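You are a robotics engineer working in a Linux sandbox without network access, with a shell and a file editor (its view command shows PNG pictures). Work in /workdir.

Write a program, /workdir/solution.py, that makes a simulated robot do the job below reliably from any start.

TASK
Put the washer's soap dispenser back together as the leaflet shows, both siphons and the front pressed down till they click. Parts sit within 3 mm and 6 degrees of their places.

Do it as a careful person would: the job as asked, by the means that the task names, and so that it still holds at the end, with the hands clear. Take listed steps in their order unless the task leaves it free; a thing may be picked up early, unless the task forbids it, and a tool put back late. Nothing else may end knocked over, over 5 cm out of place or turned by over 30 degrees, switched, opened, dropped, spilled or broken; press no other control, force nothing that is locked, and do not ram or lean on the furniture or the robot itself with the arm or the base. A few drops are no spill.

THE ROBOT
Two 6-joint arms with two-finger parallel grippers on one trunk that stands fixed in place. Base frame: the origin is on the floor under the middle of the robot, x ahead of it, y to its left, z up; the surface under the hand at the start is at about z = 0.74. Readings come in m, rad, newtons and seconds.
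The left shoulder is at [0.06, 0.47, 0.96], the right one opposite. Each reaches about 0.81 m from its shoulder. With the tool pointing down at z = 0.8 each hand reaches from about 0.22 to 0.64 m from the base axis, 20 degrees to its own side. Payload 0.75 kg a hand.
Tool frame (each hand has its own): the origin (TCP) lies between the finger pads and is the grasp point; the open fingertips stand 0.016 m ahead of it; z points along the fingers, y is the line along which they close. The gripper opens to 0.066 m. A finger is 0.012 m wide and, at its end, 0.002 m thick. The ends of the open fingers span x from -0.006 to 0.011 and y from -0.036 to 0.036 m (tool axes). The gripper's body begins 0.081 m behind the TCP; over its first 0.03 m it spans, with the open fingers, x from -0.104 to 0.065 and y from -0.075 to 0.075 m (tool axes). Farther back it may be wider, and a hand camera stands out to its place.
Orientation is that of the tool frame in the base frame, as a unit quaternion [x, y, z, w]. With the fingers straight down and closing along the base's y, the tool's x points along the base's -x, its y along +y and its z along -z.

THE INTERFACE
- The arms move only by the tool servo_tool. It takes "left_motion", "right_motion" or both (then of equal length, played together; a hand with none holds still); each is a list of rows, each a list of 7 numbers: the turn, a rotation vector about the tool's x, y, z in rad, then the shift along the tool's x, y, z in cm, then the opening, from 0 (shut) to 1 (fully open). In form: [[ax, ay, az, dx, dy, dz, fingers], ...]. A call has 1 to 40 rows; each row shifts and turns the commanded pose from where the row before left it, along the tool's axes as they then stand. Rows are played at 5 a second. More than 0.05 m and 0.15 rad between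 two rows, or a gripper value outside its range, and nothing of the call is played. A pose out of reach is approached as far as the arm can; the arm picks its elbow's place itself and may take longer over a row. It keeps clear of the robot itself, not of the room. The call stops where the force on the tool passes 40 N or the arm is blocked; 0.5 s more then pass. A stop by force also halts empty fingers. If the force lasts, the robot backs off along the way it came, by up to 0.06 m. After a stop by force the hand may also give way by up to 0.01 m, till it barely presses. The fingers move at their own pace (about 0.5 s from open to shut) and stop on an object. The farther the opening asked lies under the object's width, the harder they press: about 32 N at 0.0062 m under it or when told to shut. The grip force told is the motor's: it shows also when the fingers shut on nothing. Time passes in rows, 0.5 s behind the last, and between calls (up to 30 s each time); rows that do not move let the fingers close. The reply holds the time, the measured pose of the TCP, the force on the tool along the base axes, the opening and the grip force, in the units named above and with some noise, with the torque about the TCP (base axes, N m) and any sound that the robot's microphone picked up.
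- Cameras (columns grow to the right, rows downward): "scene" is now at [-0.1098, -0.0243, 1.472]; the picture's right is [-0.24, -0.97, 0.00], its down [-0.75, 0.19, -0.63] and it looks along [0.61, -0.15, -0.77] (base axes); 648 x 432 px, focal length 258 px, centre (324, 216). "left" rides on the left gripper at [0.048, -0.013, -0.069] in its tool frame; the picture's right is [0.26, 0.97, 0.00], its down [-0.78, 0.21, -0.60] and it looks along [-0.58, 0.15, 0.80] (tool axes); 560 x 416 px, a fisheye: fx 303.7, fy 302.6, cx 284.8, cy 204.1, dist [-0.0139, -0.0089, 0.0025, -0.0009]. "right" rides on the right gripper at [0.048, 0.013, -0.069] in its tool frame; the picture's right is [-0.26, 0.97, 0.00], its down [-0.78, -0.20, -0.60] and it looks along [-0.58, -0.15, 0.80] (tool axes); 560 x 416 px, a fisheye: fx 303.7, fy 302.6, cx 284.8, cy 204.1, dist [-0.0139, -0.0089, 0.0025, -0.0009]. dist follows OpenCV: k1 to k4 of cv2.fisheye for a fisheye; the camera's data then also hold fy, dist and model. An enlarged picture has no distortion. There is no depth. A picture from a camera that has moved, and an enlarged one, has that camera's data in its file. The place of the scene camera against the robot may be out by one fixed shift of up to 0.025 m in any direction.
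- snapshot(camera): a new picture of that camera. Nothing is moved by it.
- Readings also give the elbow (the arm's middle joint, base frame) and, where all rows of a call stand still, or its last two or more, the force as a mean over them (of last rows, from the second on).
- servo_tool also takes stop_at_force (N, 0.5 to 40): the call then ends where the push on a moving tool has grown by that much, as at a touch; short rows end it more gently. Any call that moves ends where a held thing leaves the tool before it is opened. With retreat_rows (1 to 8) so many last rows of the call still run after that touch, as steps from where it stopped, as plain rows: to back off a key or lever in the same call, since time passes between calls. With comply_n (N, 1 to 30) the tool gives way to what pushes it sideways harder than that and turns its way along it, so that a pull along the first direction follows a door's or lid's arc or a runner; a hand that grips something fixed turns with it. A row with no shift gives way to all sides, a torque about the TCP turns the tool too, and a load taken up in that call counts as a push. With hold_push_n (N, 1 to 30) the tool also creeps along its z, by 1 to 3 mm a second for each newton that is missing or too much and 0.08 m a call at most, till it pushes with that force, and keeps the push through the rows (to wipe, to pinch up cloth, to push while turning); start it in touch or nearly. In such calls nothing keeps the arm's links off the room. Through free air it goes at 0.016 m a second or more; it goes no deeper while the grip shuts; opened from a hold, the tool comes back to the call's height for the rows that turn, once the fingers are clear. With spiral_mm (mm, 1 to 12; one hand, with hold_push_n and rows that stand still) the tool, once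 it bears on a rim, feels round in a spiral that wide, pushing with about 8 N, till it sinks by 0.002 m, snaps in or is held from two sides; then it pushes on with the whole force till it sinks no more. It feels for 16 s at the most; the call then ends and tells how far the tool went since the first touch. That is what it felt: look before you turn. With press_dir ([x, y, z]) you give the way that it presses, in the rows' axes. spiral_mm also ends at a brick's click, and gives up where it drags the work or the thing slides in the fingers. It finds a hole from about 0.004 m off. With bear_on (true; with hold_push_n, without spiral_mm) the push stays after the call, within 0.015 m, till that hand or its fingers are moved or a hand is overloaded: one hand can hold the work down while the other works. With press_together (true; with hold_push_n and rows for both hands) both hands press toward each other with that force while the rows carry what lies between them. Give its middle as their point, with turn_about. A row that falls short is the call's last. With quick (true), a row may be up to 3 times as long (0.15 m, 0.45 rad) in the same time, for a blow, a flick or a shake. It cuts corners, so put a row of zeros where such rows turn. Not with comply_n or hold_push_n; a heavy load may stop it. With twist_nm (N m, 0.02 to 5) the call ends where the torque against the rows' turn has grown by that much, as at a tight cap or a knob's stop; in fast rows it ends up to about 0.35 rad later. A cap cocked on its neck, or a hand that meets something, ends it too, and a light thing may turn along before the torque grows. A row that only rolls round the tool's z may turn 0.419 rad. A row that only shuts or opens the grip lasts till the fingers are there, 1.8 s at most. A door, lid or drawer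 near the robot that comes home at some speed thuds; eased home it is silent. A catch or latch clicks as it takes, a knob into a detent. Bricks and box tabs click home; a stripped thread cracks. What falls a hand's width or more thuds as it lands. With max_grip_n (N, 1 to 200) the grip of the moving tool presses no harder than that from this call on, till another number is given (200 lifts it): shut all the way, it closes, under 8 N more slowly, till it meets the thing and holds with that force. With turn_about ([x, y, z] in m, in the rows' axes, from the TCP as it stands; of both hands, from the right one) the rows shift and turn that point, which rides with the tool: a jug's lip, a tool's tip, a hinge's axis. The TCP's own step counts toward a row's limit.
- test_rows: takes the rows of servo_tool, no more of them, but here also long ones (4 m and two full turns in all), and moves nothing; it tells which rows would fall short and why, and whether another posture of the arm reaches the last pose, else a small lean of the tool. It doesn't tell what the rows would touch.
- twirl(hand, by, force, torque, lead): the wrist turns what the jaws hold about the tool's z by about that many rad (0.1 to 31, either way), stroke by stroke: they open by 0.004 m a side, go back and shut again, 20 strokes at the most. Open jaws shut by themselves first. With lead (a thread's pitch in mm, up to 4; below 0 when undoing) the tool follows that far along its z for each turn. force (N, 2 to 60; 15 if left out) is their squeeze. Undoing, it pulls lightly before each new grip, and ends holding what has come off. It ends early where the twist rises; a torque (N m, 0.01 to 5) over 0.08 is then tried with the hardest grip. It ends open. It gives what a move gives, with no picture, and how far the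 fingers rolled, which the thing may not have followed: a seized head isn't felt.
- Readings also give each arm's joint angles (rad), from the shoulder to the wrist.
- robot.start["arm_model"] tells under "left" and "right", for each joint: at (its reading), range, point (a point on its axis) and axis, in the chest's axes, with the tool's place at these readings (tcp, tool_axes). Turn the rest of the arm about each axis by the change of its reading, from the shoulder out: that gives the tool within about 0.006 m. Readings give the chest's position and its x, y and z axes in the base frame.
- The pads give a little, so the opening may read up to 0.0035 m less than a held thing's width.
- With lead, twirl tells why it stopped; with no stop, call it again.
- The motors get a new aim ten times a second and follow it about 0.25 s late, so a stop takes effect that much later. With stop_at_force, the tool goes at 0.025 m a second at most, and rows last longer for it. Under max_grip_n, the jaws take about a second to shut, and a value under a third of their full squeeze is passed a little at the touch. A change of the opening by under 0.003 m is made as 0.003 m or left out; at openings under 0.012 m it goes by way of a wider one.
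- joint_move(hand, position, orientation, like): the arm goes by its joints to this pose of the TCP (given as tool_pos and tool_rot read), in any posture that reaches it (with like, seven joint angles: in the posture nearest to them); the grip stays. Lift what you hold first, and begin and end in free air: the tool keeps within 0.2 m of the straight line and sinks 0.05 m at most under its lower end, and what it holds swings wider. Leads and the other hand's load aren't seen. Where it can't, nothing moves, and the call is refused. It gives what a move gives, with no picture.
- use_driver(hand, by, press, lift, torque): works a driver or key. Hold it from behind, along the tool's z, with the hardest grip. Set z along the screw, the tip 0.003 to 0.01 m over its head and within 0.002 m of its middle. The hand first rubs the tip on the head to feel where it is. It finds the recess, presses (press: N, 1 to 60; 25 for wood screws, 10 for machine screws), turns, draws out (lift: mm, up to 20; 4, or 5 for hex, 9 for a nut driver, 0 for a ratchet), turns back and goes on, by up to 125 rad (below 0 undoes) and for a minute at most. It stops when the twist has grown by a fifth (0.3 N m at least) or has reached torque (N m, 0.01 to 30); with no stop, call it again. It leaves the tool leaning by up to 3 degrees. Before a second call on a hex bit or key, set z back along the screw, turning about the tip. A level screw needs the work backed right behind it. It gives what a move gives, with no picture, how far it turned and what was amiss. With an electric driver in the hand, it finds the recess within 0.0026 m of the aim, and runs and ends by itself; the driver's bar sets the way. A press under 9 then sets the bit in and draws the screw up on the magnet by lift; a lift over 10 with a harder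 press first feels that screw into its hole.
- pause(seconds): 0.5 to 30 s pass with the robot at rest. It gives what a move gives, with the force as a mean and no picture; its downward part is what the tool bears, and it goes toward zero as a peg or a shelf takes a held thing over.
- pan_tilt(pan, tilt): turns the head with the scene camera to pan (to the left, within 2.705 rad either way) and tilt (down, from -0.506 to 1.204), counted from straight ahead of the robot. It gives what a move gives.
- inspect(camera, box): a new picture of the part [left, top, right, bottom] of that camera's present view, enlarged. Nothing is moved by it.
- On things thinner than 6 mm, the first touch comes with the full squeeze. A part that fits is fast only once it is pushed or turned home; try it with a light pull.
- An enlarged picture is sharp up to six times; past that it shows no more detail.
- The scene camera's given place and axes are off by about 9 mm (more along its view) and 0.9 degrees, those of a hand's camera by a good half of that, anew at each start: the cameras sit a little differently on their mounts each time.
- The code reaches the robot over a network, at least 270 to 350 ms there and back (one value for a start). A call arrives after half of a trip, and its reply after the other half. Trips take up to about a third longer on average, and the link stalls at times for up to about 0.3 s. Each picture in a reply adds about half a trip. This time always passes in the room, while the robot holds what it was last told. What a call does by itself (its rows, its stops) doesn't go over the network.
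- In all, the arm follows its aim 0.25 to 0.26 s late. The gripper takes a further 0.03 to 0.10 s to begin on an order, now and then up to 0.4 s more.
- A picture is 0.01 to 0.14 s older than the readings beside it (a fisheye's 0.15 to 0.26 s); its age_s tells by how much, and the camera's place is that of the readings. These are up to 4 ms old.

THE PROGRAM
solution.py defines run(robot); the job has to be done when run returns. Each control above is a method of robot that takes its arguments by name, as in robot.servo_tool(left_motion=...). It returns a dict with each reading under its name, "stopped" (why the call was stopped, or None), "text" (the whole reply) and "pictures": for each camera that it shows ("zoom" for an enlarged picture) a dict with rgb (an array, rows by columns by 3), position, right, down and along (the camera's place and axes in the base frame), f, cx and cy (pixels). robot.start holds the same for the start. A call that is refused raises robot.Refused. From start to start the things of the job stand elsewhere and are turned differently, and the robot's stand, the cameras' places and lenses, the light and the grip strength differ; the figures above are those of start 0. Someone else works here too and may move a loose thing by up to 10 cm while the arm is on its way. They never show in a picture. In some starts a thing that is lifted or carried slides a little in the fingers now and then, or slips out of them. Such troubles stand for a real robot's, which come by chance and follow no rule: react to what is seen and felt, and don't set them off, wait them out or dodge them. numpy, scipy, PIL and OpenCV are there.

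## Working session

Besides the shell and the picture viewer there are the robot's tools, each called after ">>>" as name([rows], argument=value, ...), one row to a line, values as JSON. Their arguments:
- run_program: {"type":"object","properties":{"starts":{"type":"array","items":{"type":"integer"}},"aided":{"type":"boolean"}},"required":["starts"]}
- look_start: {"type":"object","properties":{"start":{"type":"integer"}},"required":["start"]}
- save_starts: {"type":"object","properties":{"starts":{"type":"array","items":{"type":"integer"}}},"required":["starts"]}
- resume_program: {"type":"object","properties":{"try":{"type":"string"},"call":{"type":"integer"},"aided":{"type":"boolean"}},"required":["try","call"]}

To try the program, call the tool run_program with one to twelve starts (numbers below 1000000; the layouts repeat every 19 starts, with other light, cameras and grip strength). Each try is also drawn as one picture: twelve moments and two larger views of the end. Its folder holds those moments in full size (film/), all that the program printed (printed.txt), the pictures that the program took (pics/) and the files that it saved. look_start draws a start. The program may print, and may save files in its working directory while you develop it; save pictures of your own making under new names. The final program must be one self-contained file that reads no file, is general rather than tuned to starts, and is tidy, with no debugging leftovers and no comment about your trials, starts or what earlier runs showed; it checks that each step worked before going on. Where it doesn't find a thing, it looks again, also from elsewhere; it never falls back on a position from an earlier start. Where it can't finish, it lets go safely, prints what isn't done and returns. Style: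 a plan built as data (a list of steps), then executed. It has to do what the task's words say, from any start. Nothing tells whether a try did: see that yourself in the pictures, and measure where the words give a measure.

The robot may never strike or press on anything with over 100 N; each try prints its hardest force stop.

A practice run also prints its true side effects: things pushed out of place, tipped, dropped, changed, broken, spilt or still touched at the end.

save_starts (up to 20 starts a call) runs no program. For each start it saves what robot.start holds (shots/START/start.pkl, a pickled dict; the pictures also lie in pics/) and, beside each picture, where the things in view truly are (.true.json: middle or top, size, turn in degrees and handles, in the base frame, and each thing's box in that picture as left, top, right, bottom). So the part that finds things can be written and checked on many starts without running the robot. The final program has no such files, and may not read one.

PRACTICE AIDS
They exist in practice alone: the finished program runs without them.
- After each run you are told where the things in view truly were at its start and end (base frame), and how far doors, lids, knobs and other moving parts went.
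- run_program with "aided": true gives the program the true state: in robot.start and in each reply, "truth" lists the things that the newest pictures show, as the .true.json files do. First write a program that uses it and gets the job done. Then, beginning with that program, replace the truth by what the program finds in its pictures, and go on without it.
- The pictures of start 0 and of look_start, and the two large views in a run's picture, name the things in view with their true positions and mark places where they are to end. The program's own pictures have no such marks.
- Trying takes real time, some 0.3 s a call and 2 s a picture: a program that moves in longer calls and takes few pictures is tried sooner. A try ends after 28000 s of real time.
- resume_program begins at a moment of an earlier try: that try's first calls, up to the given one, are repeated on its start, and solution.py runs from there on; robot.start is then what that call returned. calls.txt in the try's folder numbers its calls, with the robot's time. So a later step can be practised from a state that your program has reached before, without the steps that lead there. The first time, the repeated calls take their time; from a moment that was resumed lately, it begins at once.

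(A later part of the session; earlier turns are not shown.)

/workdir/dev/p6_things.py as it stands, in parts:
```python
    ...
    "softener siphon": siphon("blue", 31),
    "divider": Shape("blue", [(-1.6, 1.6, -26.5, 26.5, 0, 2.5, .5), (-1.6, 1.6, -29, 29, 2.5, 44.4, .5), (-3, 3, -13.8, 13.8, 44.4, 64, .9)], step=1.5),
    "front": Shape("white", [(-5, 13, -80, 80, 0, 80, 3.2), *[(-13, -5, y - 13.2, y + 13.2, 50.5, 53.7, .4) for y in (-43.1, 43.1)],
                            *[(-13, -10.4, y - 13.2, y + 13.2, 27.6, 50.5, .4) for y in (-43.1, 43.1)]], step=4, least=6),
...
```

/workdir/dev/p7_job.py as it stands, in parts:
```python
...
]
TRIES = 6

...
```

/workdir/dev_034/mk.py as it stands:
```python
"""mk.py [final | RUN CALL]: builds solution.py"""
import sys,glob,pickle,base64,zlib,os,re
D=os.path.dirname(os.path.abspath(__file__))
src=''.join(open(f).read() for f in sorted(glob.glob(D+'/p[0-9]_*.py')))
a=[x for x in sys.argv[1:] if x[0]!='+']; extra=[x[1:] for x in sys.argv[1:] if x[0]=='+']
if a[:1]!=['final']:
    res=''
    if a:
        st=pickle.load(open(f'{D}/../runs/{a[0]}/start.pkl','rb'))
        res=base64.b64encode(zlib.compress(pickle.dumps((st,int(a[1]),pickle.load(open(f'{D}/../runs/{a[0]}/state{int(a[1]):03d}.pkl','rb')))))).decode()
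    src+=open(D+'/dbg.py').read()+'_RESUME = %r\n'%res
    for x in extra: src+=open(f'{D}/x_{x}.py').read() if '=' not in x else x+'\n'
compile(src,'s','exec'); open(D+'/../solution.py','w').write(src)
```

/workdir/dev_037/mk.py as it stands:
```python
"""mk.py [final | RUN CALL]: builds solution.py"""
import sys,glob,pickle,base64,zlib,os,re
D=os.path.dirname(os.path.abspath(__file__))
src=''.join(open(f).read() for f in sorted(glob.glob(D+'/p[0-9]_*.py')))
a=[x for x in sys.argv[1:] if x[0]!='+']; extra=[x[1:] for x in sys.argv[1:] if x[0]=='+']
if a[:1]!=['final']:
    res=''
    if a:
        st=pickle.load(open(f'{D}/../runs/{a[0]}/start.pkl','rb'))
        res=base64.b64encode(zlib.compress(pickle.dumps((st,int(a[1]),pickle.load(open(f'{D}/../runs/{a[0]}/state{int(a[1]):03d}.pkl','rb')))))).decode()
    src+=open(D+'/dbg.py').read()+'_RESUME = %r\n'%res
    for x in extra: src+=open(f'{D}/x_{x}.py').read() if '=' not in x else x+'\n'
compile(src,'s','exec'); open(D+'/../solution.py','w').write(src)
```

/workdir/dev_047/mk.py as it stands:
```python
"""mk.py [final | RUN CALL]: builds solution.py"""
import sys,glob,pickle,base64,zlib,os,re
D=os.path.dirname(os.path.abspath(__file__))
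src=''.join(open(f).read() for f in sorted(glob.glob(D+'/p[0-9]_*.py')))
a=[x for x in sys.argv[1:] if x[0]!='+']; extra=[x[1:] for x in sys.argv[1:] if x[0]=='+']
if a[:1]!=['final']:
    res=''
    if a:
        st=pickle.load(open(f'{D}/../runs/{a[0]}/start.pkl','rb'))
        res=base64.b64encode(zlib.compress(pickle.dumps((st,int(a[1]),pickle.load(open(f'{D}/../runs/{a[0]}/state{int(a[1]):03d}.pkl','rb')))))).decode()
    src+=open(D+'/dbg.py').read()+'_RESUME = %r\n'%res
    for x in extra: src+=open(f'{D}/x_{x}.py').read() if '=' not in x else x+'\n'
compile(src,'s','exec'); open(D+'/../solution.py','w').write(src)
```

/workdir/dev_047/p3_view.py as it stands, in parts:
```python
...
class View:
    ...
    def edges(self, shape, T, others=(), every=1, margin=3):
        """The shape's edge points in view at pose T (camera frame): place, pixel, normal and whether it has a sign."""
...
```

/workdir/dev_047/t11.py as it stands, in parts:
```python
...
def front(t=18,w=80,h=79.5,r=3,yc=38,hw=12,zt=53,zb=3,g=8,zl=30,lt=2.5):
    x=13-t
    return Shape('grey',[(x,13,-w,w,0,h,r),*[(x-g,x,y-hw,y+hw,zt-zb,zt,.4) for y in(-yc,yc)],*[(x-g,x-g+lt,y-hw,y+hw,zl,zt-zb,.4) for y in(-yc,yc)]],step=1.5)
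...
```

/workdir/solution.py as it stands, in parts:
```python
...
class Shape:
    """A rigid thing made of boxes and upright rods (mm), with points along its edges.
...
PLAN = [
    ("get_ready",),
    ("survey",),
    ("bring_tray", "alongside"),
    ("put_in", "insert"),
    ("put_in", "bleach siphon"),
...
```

```bash
cd /workdir/dev; cat p2_shape.py p3_view.py
```

```text
# ---------------------------------------------------------------- shapes

class Shape:
    """A rigid thing made of boxes and upright rods (mm), with points along its edges.

    A box is (x0, x1, y0, y1, z0, z1, edge radius, or 0 where it shows no edges), a rod (x, y, radius, z0, z1).
    A tub has rounded corners, and a first box that narrows by the draft towards its foot.
    """

    def __init__(self, colour, boxes, rods=(), step=2.0, least=2, corner=0.0, draft=0.0):
        self.colour = colour
        boxes = np.array(boxes, float) * MM
        self.rods = np.array(rods, float).reshape(-1, 5) * MM
        cores = [(x - .7 * r, x + .7 * r, y - .7 * r, y + .7 * r, z0, z1) for x, y, r, z0, z1 in self.rods]
        solids = np.vstack([boxes[:, :6], np.reshape(cores, (-1, 6))])
        self.low, self.high = solids[:, 0::2], solids[:, 1::2]
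        self.bounds = np.array([self.low.min(0), self.high.max(0)])
        self.middle = self.bounds.mean(0)
        self.bulk = (self.low + self.high)[(self.high - self.low).prod(1).argmax()] / 2
        self.corners = np.array([c for box in zip(self.low, self.high) for c in itertools.product(*zip(*box))])
        rows = []
        for box in boxes[boxes[:, 6] > 0]:
            rows += self._box_edges(box, step * MM, least, corner * MM)
        for x, y, r, z0, z1 in self.rods:
            for z in np.arange(z0 + 3 * MM, z1 - 3 * MM, step * MM):
                for side in (1, -1):
                    rows.append([x, y, z, 0, 0, 1, side, 0, 0, 0, 0, 0, r, 2])
        rows = np.array(rows)
        self.point, self.tangent, self.face_a, self.face_b = (rows[:, i:i + 3] for i in (0, 3, 6, 9))
        self.radius, self.kind = rows[:, 12], rows[:, 13]
        self.narrowing = np.sign(self.point) * [1, 1, 0] * draft * MM * np.maximum(0, 1 - self.point[:, 2:] / boxes[0, 5])

    def _box_edges(self, box, step, least, corner):
        """Rows of point, tangent, two face normals, radius and kind (0 ridge, 1 groove)."""
        low, high, radius, eye, rows = box[0:6:2], box[1:6:2], box[6], np.eye(3), []
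        for k, sa, sb in itertools.product(range(3), (-1, 1), (-1, 1)):
            i, j = (k + 1) % 3, (k + 2) % 3
            span = high[k] - low[k] - 2 * radius
            if span < 2 * MM:
                continue
            count = max(least if span > 5 * MM else 2, int(span / step))
            points = np.tile(np.where(sa * eye[i] + sb * eye[j] > 0, high, low), (count, 1))
            points[:, k] = low[k] + radius + span * (np.arange(count) + .5) / count
            a, b = sa * eye[i], sb * eye[j]
            both, only_a, only_b = (self.holds(points + 0.2 * MM * d) for d in (a + b, a - b, b - a))
            rounded = (self.bounds[1] - self.middle - np.abs(points - self.middle))[:, :2].max(1) < corner - 1e-6
            r = corner if k == 2 and rounded.all() else radius
            for p, ab, oa, ob in zip(*(v[~rounded | (k == 2)] for v in (points, both, only_a, only_b))):
                if not (ab or oa or ob):
                    rows.append([*(p - r * (a + b)), *eye[k], *a, *b, r, 0])
                elif ab and oa != ob:
                    rows.append([*p, *eye[k], *(-a if oa else a), *(b if oa else -b), 0, 1])
        return rows

    def holds(self, points, margin=0.0):
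        p = points[:, None]
        return ((p > self.low - margin) & (p < self.high + margin)).all(2).any(1)

    def meets(self, other, at, margin=0.0):
        """Whether another shape, at that pose in this one's frame, comes within the margin."""
        return any(a.holds(apply(T, np.vstack([b.point, b.corners])), margin).any() for a, b, T in ((self, other, at), (other, self, inv(at))))

    def bottom(self, T):
        return apply(T, self.corners)[:, 2].min()

    def blocks(self, points, eye, margin=0.0):
        """Whether the thing lies between each point and the eye."""
        ray = (eye - points)[:, None]
        ray = np.where(np.abs(ray) < 1e-9, 1e-9, ray)
        t0, t1 = (self.low - margin - points[:, None]) / ray, (self.high + margin - points[:, None]) / ray
        enter, leave = np.minimum(t0, t1).max(2), np.maximum(t0, t1).min(2)
        return ((enter < leave) & (leave > 0) & (enter < 1)).any(1)

    def edges(self, eye, every=1):
        """Edge points seen from the eye: place, tangent, a direction to one side, and which side is the thing's."""
        p, t, a, b, r, kind = (v[::every] for v in (self.point, self.tangent, self.face_a, self.face_b, self.radius, self.kind))
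        sight = unit(eye - p)
        glossy = (kind == 0) & (np.maximum((sight * a).sum(1), (sight * b).sum(1)) < .2)
        sight = unit(sight - t * (sight * t).sum(1, keepdims=True))
        across = np.cross(t, sight)
        facing_a, facing_b = (sight * a).sum(1), (sight * b).sum(1)
        outline = (kind == 2) | (kind == 0) & ((facing_a > 0) != (facing_b > 0))
        crease = (kind < 2) & (facing_a > .08) & (facing_b > .08) & (r < 2 * MM)
        side = np.where(kind == 2, a[:, 0], np.sign((across * (a + b)).sum(1)))
        out = np.where(outline[:, None], across * side[:, None], unit(a + b))
        place = p + r[:, None] * out
        probe = np.where((kind == 0)[:, None], p + (r[:, None] + .1 * MM) * (a + b), place + .2 * MM * out)
        keep = np.flatnonzero(outline | crease)
        keep = keep[~self.blocks(probe[keep], eye)]
        inward = np.where(outline[:, None], -out, np.where((a[:, 2] > b[:, 2])[:, None], -b, -a))
        if self.colour == "white":
            top = np.maximum(a[:, 2] * (facing_a > .1), b[:, 2] * (facing_b > .1)) > .5
            signed = (top & (kind == 0))[keep]
        elif self.colour == "grey":
            signed = np.zeros(len(keep), bool)
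        else:
            behind = probe[keep] + 3 * (probe[keep] - eye)
            signed = (outline & ~glossy & (p[:, 2] > 5 * MM))[keep] & ~self.blocks(behind, probe[keep] + .3 * MM * out[keep])
        return (place - self.narrowing[::every])[keep], t[keep], inward[keep], signed


class Fingers:
    """The two wedge-shaped fingers at an opening, in the tool's frame."""

    colour = "black"
    middle = np.zeros(3)
    TIP = np.array([-1.3, 8.3, -.2, 1.8]) * MM       # x from, x to, y from, y to at the very end
    ROOT = np.array([-14.4, 15.4, 3.5, 18]) * MM     # the same, 36 mm farther back

    def __init__(self, width):
        self.width = width

    def ring(self, side, z, grow=0.0):
        """The four corners of a finger's cross-section."""
        x0, x1, y0, y1 = self.TIP + (self.ROOT - self.TIP) * (16 * MM - z) / (36 * MM) + grow * np.array([-1, 1, -1, 1])
        return np.array([[x, side * (self.width / 2 + y), z] for x, y in ((x0, y0), (x1, y0), (x1, y1), (x0, y1))])

    def hulls(self, grow):
        return [np.vstack([self.ring(side, 16 * MM + grow, grow), self.ring(side, -20 * MM, grow),
                           self.ring(side, -50 * MM, grow + 2 * MM)]) for side in (1, -1)]

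    def edges(self, eye, every=1):
        rows = []
        for side in (1, -1):
            tip, root = self.ring(side, 16 * MM), self.ring(side, -12 * MM)
            corners = np.vstack([tip, root])
            for a, b in [(tip[k], end[j]) for k in range(4) for end, j in ((root, k), (tip, k - 1))]:
                normal = unit(np.cross(b - a, eye - a))
                heights = (corners - a) @ normal
                if heights.min() > -1e-6 or heights.max() < 1e-6:
                    count = int(np.linalg.norm(b - a) / (.6 * MM))
                    for s in (np.arange(1, count - 1) + .5) / count:
                        rows.append([*(a + s * (b - a)), *unit(b - a), *(normal * np.sign(heights.mean()))])
        rows = np.array(rows)[::every]
        return rows[:, :3], rows[:, 3:6], rows[:, 6:], np.ones(len(rows), bool)


@functools.lru_cache(None)
def gripper(opening):
    """The room that a hand needs: its fingers as stairs of boxes, then its camera, body and wrist with some to spare."""
    boxes = [(25, 77, -42, 42, -70, -48, .1), (-114, 77, -85, 85, -125, -70, .1), (-55, 55, -55, 55, -230, -125, .1)]
    steps = np.array([16, 13, 9, 3, -6, -20, -42, -70]) * MM
    for side, (front, back) in itertools.product((1, -1), zip(steps, steps[1:])):
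        corners = np.vstack([Fingers(opening).ring(side, z) for z in (front, back)]) / MM
        boxes.append((*np.c_[corners.min(0), corners.max(0)].ravel(), .1))
    return Shape("black", boxes, step=5)


# ---------------------------------------------------------------- pictures

LEAST_TINT = {"yellow": .65, "green": .2, "blue": .2}

# A fitted pose, the share of the shape's edge points that lie on edges, and a score to choose between fits by.
Fit = collections.namedtuple("Fit", "T quality merit")


def surest(fits):
    return max(fits, key=lambda fit: fit.merit)


def tint(rgb, colour):
    """How strongly each pixel has the colour, on a scale on which a clear edge is a step of about 0.3."""
    r, g, b = np.moveaxis(np.log(rgb + 12), -1, 0)
    if colour == "white":
        return 1.5 * b
    if colour == "black":
        return -.1 * (r + g + b)
    if colour == "yellow":
        return .5 * (r + g) - b
    if colour == "green":
        return g - .7 * r - .3 * b
    return .7 * (b - r)


class View:
    """An enlarged (undistorted) picture, with the camera's pose as it was read."""

    def __init__(self, picture):
        self.rgb = np.asarray(picture["rgb"], np.float32)
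        self.f, self.centre = picture["f"], np.array([picture["cx"], picture["cy"]]) - .5
        self.size = np.array(self.rgb.shape[1::-1])
        self.camera = camera_pose(picture)
        self.hidden = (self.rgb.max(2) == 0).astype(np.uint8)
        self._layers = {}

    def project(self, points):
        return self.f * points[..., :2] / np.maximum(points[..., 2:], 1e-3) + self.centre

    def layers(self, colour, blur):
        """Tint, brightness and blueness, smoothed."""
        if (colour, blur) not in self._layers:
            rgb = cv2.GaussianBlur(self.rgb, (0, 0), blur)
            self._layers[colour, blur] = np.dstack([tint(rgb, colour), np.log(rgb.mean(2) + 12), 2.5 * tint(rgb, "blue")])
        return self._layers[colour, blur]

    def cover(self, points, grow=0):
        """Leave out the part of the picture that the points (camera frame) span, grown by so many pixels."""
        outline = cv2.convexHull(np.rint(self.project(points)).astype(np.int32))
        cv2.fillConvexPoly(self.hidden, outline, 1)
        cv2.polylines(self.hidden, [outline], True, 1, 2 * grow + 1)
        self._layers = {}

    def free(self, pixels, margin):
        """Whether each pixel is in the picture and not behind the fingers."""
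        if "room" not in self._layers:
            room = np.pad(1 - self.hidden[1:-1, 1:-1], 1)
            self._layers["room"] = cv2.distanceTransform(room, cv2.DIST_L2, 3)
        u, v = np.clip(np.rint(pixels), 0, self.size - 1).astype(int).T
        return self._layers["room"][v, u] > margin

    def patches(self, colour):
        """A number for each patch of a colour, pixel by pixel, and the patches' middles, the largest first."""
        if (colour, "patches") not in self._layers:
            strength, free = self.layers(colour, 2)[..., 0], self.hidden == 0
            least = np.percentile(strength[free], 70) + .15 if colour == "white" else LEAST_TINT[colour]
            mask = (strength > least + .1) & free
            _, numbers, stats, middles = cv2.connectedComponentsWithStats(cv2.morphologyEx(mask.astype(np.uint8), cv2.MORPH_OPEN, np.ones((5, 5))))
            self._layers[colour, "patches"] = numbers, middles[1:][np.argsort(-stats[1:, cv2.CC_STAT_AREA])]
        return self._layers[colour, "patches"]

    def likeness(self, shape, T, others):
        """A score that compares quite different poses (camera frame): by the edges that are there or missing, and by
        how well the thing fills a patch of its colour."""
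        seen, inside = self.evidence(shape, T, others, 1.2), np.zeros_like(self.hidden)
        if seen is None or len(seen[0]) < 12:
            return -1
        for box in self.project(apply(T, shape.corners)).reshape(-1, 8, 2):
            cv2.fillConvexPoly(inside, cv2.convexHull(np.rint(box).astype(np.int32)), 1)
        inside = (inside > 0) & (self.hidden == 0)
        place, _, signed, tinted, strength, where = seen
        hit = tinted * (strength * np.exp(-.5 * (where / 1.2) ** 2)).max(1)
        _, cell, crowd = np.unique(np.rint(self.project(place) / 3) @ [1, 1j], return_inverse=True, return_counts=True)
        score = np.average(hit, weights=np.where(signed, 1, .3)) + .75 * ((hit - .3) / crowd[cell]).sum() / np.sqrt(inside.sum() + 1)
        numbers = self.patches(shape.colour)[0]
        patch = np.isin(numbers, numbers[inside]) & (numbers > 0)
        return score + 2 * (inside & patch).sum() / max(1, (inside | patch).sum())

    def spot(self, pixel, height):
        """The point at that height that shows at the pixel."""
        eye, ray = self.camera[:3, 3], self.camera[:3, :3] @ np.append((pixel - self.centre) / self.f, 1)
        return eye + ray * (height - eye[2]) / ray[2]

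    def edges(self, shape, T, others=(), every=1, margin=3):
        """The shape's edge points in view at pose T (camera frame): place, pixel, normal and whether it has a sign."""
        place, tangent, inward, signed = shape.edges(inv(T)[:3, 3], every)
        place, tangent, inward = apply(T, place), tangent @ T[:3, :3].T, inward @ T[:3, :3].T
        pixel = self.project(place)
        along = self.project(place + MM * tangent) - pixel
        normal = unit(along) @ [[0, 1], [-1, 0]]
        normal *= np.where(((self.project(place + MM * inward) - pixel) * normal).sum(1) < 0, -1, 1)[:, None]
        keep = (place[:, 2] > .02) & (np.linalg.norm(along, axis=1) * place[:, 2] > .25 * MM * self.f)
        if margin is not None:
            keep &= self.free(pixel, margin)
        for other, at in others:
            back = inv(at)
            keep[keep] = ~other.blocks(apply(back, place[keep]), back[:3, 3], .5 * MM)
        return place[keep], pixel[keep], normal[keep], signed[keep]

    def evidence(self, shape, T, others, blur, every=1):
        """For each edge point of the shape in view: its place, normal and weight, whether it has the shape's
        colour, and the strength (0 to 1) and offsets of the picture's edges along the normal."""
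        place, pixel, normal, signed = self.edges(shape, T, others, every, 2 * blur + 1)
        if len(place) < 3:
            return None
        offsets, tangent, total = np.arange(-9, 10) * blur * .8, normal @ [[0, -1], [1, 0]], 0
        for slide in (-2.5 * blur, 0, 2.5 * blur):
            at = (pixel + slide * tangent)[:, None] + offsets[:, None] * normal[:, None]
            total = total + cv2.remap(self.layers(shape.colour, blur), at.astype(np.float32), None, cv2.INTER_LINEAR,
                                      borderMode=cv2.BORDER_REPLICATE) / 3
        inside = total[:, 12, 0]
        tinted = np.where(signed, inside, np.percentile(inside, 70)) > LEAST_TINT.get(shape.colour, -np.inf)
        slope = total[:, 2:] - total[:, :-2]
        rise = np.where(signed[:, None], slope[..., 0], np.hypot(slope[..., 1], slope[..., 2]))
        left, mid, right = rise[:, :-2], rise[:, 1:-1], rise[:, 2:]
        peak = (mid > left) & (mid >= right) & (mid > 0)
        where = offsets[2:-2] + .4 * blur * np.where(peak, (left - right) / np.minimum(left - 2 * mid + right, -1e-9), 0)
        return place, normal, signed, tinted, peak * mid ** 2 / (mid ** 2 + np.where(signed, .08, .05)[:, None] ** 2), where

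    def jacobian(self, place, normal, origin):
        """How far each edge point moves along its normal, for a shift and a turn about the origin."""
        slope = np.c_[normal, -(normal * place[:, :2]).sum(1) / place[:, 2]] * self.f / place[:, 2:]
        return np.c_[slope, np.cross(place - origin, slope)]

    def fit(self, shape, start, belief, others=(), blurs=(3, 2, 1.2, 1.2), riders=()):
        """Move the shape from its start pose onto the picture's edges. Belief is an information matrix about the
        start; others may hide the shape, and riders are fixed to it."""
        T = start
        for blur in blurs:
            group = [(shape, T)] + [(rider, T @ seat) for rider, seat in riders]
            seen = [self.evidence(*group[k], [*others, *group[:k], *group[k + 1:]], blur, 2 if k else 1) for k in range(len(group))]
            if seen[0] is None or len(seen[0][0]) < 12:
                return Fit(start, 0, -np.inf)
            place, normal, signed, tinted, strength, where = map(np.concatenate, zip(*filter(None, seen)))
            J, so_far, d = self.jacobian(place, normal, T[:3, 3]), gap(start, T), np.zeros(6)
            for width in blur * np.array([2.5, 2, 1.5, 1.1, .8, .6, .6]):
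                w = strength * np.exp(-.5 * ((where - (J @ d)[:, None]) / width) ** 2)
                w *= np.where(signed, 1, .5)[:, None] / (w.sum(1, keepdims=True) + .25) / (3 * width) ** 2
                known = J.T @ (J * w.sum(1)[:, None])
                d = np.linalg.solve(known + belief, J.T @ (w * where).sum(1) - belief @ so_far)
            T = nudge(T, d)
        hit = tinted * (strength * np.exp(-.5 * ((where - (J @ d)[:, None]) / blur) ** 2)).max(1)
        own, whole = (np.average(hit[:n], weights=np.where(signed, 1, .3)[:n]) for n in (len(seen[0][0]), len(hit)))
        return Fit(T, own, (whole - .2) * np.sqrt(len(hit)))

    def find(self, shape, guess, reach, swing, rise=6 * MM, tip=2 * DEG, others=(), riders=(), tries=4, any_pose=False):
        """The best fit within reach (m) and swing (rad, about the vertical) of a guessed pose, whose height and
        tilt are known to about rise and tip. With any_pose its merit is its likeness. All poses are in the base frame."""
        back, eye, middle = inv(self.camera), self.camera[:3, 3], apply(guess, shape.middle)
        others = [(other, back @ T) for other, T in others]
        depth = max(apply(back, middle)[2], .05)
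        radius = min(np.linalg.norm(shape.bounds[1] - shape.middle) * self.f / depth, 300)
        cell = 2 * int(np.clip(radius / 40 + .5, 1, 4))
        yaws = np.linspace(-swing, swing, 2 * int(swing * radius / (2.5 * cell) + .5) + 1) if swing * radius > 1.25 * cell else [0]
        count = int(reach / min(.08 * depth + .01, 28 * cell * depth / self.f)) + 1
        spots = reach * (2 * np.arange(count) + 1 - count) / count
        heights = [-rise, 0, rise] if rise * radius > 3 * cell * depth else [0]
        guesses = [back @ nudge(guess, np.array([x, y, z, 0, 0, yaw])) for x in spots for y in spots for z in heights for yaw in yaws]
        starts = []
        for T in self.search(shape, guesses, 1.15 * reach / count, others, 12 * tries, cell):
            T = self.camera @ T
            ray = apply(T, shape.middle) - eye
            height = np.clip(eye[2] + ray[2], middle[2] + heights[0], middle[2] + heights[-1])
            T = nudge(T, ray * np.clip((height - eye[2]) / ray[2] - 1, -.2, .2))
            apart = [np.linalg.norm(apply(T, shape.bounds) - apply(S, shape.bounds), axis=1).max() for S in starts]
            if len(starts) < tries and min(apart, default=1) * self.f / depth > 1.5 * cell:
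                starts.append(T)
        axes = np.kron(np.eye(2), self.camera[:3, :3])
        belief = axes.T @ np.diag(np.array([20 * MM, 20 * MM, rise, tip, tip, 8 * DEG]) ** -2.) @ axes
        blurs = {2: (2, 1.2, 1.2), 4: (3, 2, 1.2, 1.2)}.get(cell, (4, 3, 2, 1.2, 1.2))
        trials = [(guess, (2, 1.2, 1.2))] * (cell > 2) + [(T, blurs) for T in [guess] + starts]
        fits = [self.fit(shape, back @ T, belief, others, blurs, riders) for T, blurs in trials]
        best = surest(fit._replace(merit=self.likeness(shape, fit.T, others)) if any_pose else fit for fit in fits)
        return best._replace(T=self.camera @ best.T)

    def search(self, shape, guesses, reach, others=(), keep=3, cell=4):
        """The best few of the guessed poses, each slid across the picture by up to reach (m)."""
        maps, pad = self._edge_maps(shape.colour, cell)
        found = []
        for T in guesses:
            place, pixel, normal, signed = self.edges(shape, T, others, every=3, margin=None)
            middle = apply(T, shape.middle)
            n = int(min(pad // 2, reach * self.f / max(middle[2], .02) / cell + 1))
            spot = np.rint((pixel + .5) / cell - .5).astype(int) + pad
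            inside = ((spot >= n) & (spot < np.array(maps.shape[:0:-1]) - n)).all(1)
            if inside.sum() < 8:
                continue
            turn = np.rint(np.arctan2(normal[:, 1], normal[:, 0]) / (np.pi / 8)).astype(int)
            score = np.zeros((2 * n + 1, 2 * n + 1), np.float32)
            for (u, v), layer in zip(spot[inside], np.where(signed, turn % 16, 16 + turn % 8)[inside]):
                score += maps[layer, v - n:v + n + 1, u - n:u + n + 1]
            score /= np.sqrt(inside.sum())
            for _ in range(2):
                v, u = np.unravel_index(score.argmax(), score.shape)
                shift = np.array([u - n, v - n, 0]) * cell * middle[2] / self.f
                found.append((score[v, u], nudge(T, shift)))
                score[max(v - 2, 0):v + 3, max(u - 2, 0):u + 3] = -np.inf
        found.sort(key=lambda item: -item[0])
        return [T for _, T in found[:keep]]

    def _edge_maps(self, colour, cell):
        """Coarse maps of edge strength: 16 signed directions of the tint, 8 unsigned ones of the brightness."""
        if (colour, "maps", cell) not in self._layers:
            layers = self.layers(colour, .5 * cell)
            dx, dy = (cv2.Sobel(layers, cv2.CV_32F, *order)[::2, ::2] * cell / 10 for order in ((1, 0), (0, 1)))
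            size, angle = np.hypot(dx, dy), np.arctan2(dy, dx)
            bluer = size[..., 2] > size[..., 1]
            size[bluer, 1], angle[bluer, 1] = size[bluer, 2], angle[bluer, 2]
            hidden = cv2.dilate(self.hidden, np.ones((2 * cell + 1,) * 2, np.uint8))[::2, ::2] > 0
            maps, pad = [], 64
            for k in range(24):
                layer, period, scale, weight = (0, 1, .08, 1) if k < 16 else (1, 2, .05, .3)
                aligned = np.exp(-(wrap(period * (angle[..., layer] - k % 16 * np.pi / 8)) / period / .4) ** 2)
                strength = aligned * size[..., layer] ** 2 / (size[..., layer] ** 2 + scale ** 2)
                strength = weight * np.where(hidden, 0, strength - .15).astype(np.float32)
                maps.append(np.pad(cv2.resize(strength, tuple(self.size // cell), interpolation=cv2.INTER_AREA), pad))
            self._layers[colour, "maps", cell] = np.array(maps), pad
        return self._layers[colour, "maps", cell]


def spread(shift, turn):
    """The information matrix of a pose known to about that shift and turn."""
    return np.diag(np.r_[np.ones(3) / shift, np.ones(3) / turn] ** 2)


def camera_pose(picture):
    T = np.eye(4)
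    T[:3, :3] = Rotation.from_matrix(np.column_stack([picture[k] for k in ("right", "down", "along")])).as_matrix()
    T[:3, 3] = picture["position"]
    return T
```

```bash
cd /workdir/dev; sed -i 's/^TRIES = 6/TRIES = 8/' p7_job.py; python3 mk.py final; cd ..; wc solution.py; head -20 solution.py; python3 -m pyflakes solution.py 2>&1 | head; awk 'length>150' solution.py | wc -l; grep -n "print\|open(" solution.py; rm -rf dev_054; cp -r dev dev_054
```

```text
 1667 11873 89024 solution.py
import collections
import contextlib
import functools
import itertools

import cv2
import numpy as np
from scipy.spatial.transform import Rotation

MM = 1e-3
DEG = np.pi / 180
DOWN = np.diag([-1., 1, -1, 1])     # the tool with its fingers straight down


# ---------------------------------------------------------------- poses (4 x 4)

def pose(xyz=(0, 0, 0), turn=(0, 0, 0)):
    out = np.eye(4)
    out[:3, :3] = Rotation.from_rotvec(turn).as_matrix()
    out[:3, 3] = xyz
python3.13: No module named pyflakes
1
846:BAR = Shape("grey", [(13.6, 13.9, -44, 44, 9, 31.5, .1)])       # printed on the front's face
1632:                print("While letting go:", trouble)
1662:                print("Trouble:", trouble)
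1665:            print("Not done:", "; ".join(" ".join(left) for left in PLAN[number:]))
1667:    print("The dispenser is put together.")
```

```bash
cd /workdir/dev; python3 - <<'E'
s=open('p1_geom.py').read()
if not s.startswith('"""'):
    s='''"""Puts the washer's soap dispenser together: insert, bleach siphon, softener siphon, divider, front.

Things are found by fitting their edges to the cameras' pictures. One hand sets the tray beside the draining board;
the other carries each part over, lines it up with the tray in one picture, lets it down and presses it home.
The steps are listed in PLAN, at the end. After a trouble the hands back off, look again and repeat the step.
"""
'''+s
    open('p1_geom.py','w').write(s)
E
python3 mk.py final; cd ..; python3 - <<'E'
import ast,re,collections
src=open('solution.py').read(); t=ast.parse(src)
defs=[]
for n in ast.walk(t):
    if isinstance(n,(ast.FunctionDef,ast.ClassDef)): defs.append(n.name)
for n in t.body:
    if isinstance(n,ast.Assign):
        for tg in n.targets:
            for x in ast.walk(tg):
                if isinstance(x,ast.Name): defs.append(x.id)
for n in ast.walk(t):
    if isinstance(n,ast.Attribute) and isinstance(n.ctx,ast.Store): defs.append(n.attr)
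for d in sorted(set(defs)):
    c=len(re.findall(r'\b'+re.escape(d)+r'\b',src))
    if c<2 and not d.startswith('__'): print('unused',d)
# unused locals / args
for f in ast.walk(t):
    if isinstance(f,ast.FunctionDef):
        st={x.id for x in ast.walk(f) if isinstance(x,ast.Name) and isinstance(x.ctx,ast.Store)}|{a.arg for a in f.args.args}
        ld={x.id for x in ast.walk(f) if isinstance(x,ast.Name) and isinstance(x.ctx,ast.Load)}
        u=st-ld-{'_','self'}
        if u: print(f.name,u)
E
awk 'length>150{print FILENAME": "FNR": "length}' solution.py; md5sum solution.py
```

```text
unused run
search {'place'}
solution.py: 848: 152
f55ba6acf7b1547471e69873fcd80a10  solution.py
```

```bash
cd /workdir/dev; python3 - <<'E'
s=open('p3_view.py').read()
a="            place, pixel, normal, signed = self.edges(shape, T, others, every=3, margin=None)"
assert a in s
s=s.replace(a,"            _, pixel, normal, signed = self.edges(shape, T, others, every=3, margin=None)")
open('p3_view.py','w').write(s)
s=open('p6_things.py').read()
a='''    "divider": Shape("blue", [(-1.6, 1.6, -26.5, 26.5, 0, 2.5, .5), (-1.6, 1.6, -29, 29, 2.5, 44.4, .5), (-3, 3, -13.8, 13.8, 44.4, 64, .9)], step=1.5),'''
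assert a in s
s=s.replace(a,'''    "divider": Shape("blue", [(-1.6, 1.6, -26.5, 26.5, 0, 2.5, .5), (-1.6, 1.6, -29, 29, 2.5, 44.4, .5),
                              (-3, 3, -13.8, 13.8, 44.4, 64, .9)], step=1.5),''')
open('p6_things.py','w').write(s)
E
python3 mk.py final; cd ..; python3 -c "import solution; print(solution.PLAN)"; md5sum solution.py; rm -rf dev_054; cp -r dev dev_054; cp solution.py dev_054/solution_final.py
```

```text
[('get_ready',), ('survey',), ('bring_tray', 'alongside'), ('put_in', 'insert'), ('put_in', 'bleach siphon'), ('put_in', 'softener siphon'), ('put_in', 'divider'), ('bring_tray', 'end on'), ('put_in', 'front'), ('clear_away',)]
19246173aa5f931f3e67da1dd818119c  solution.py
```

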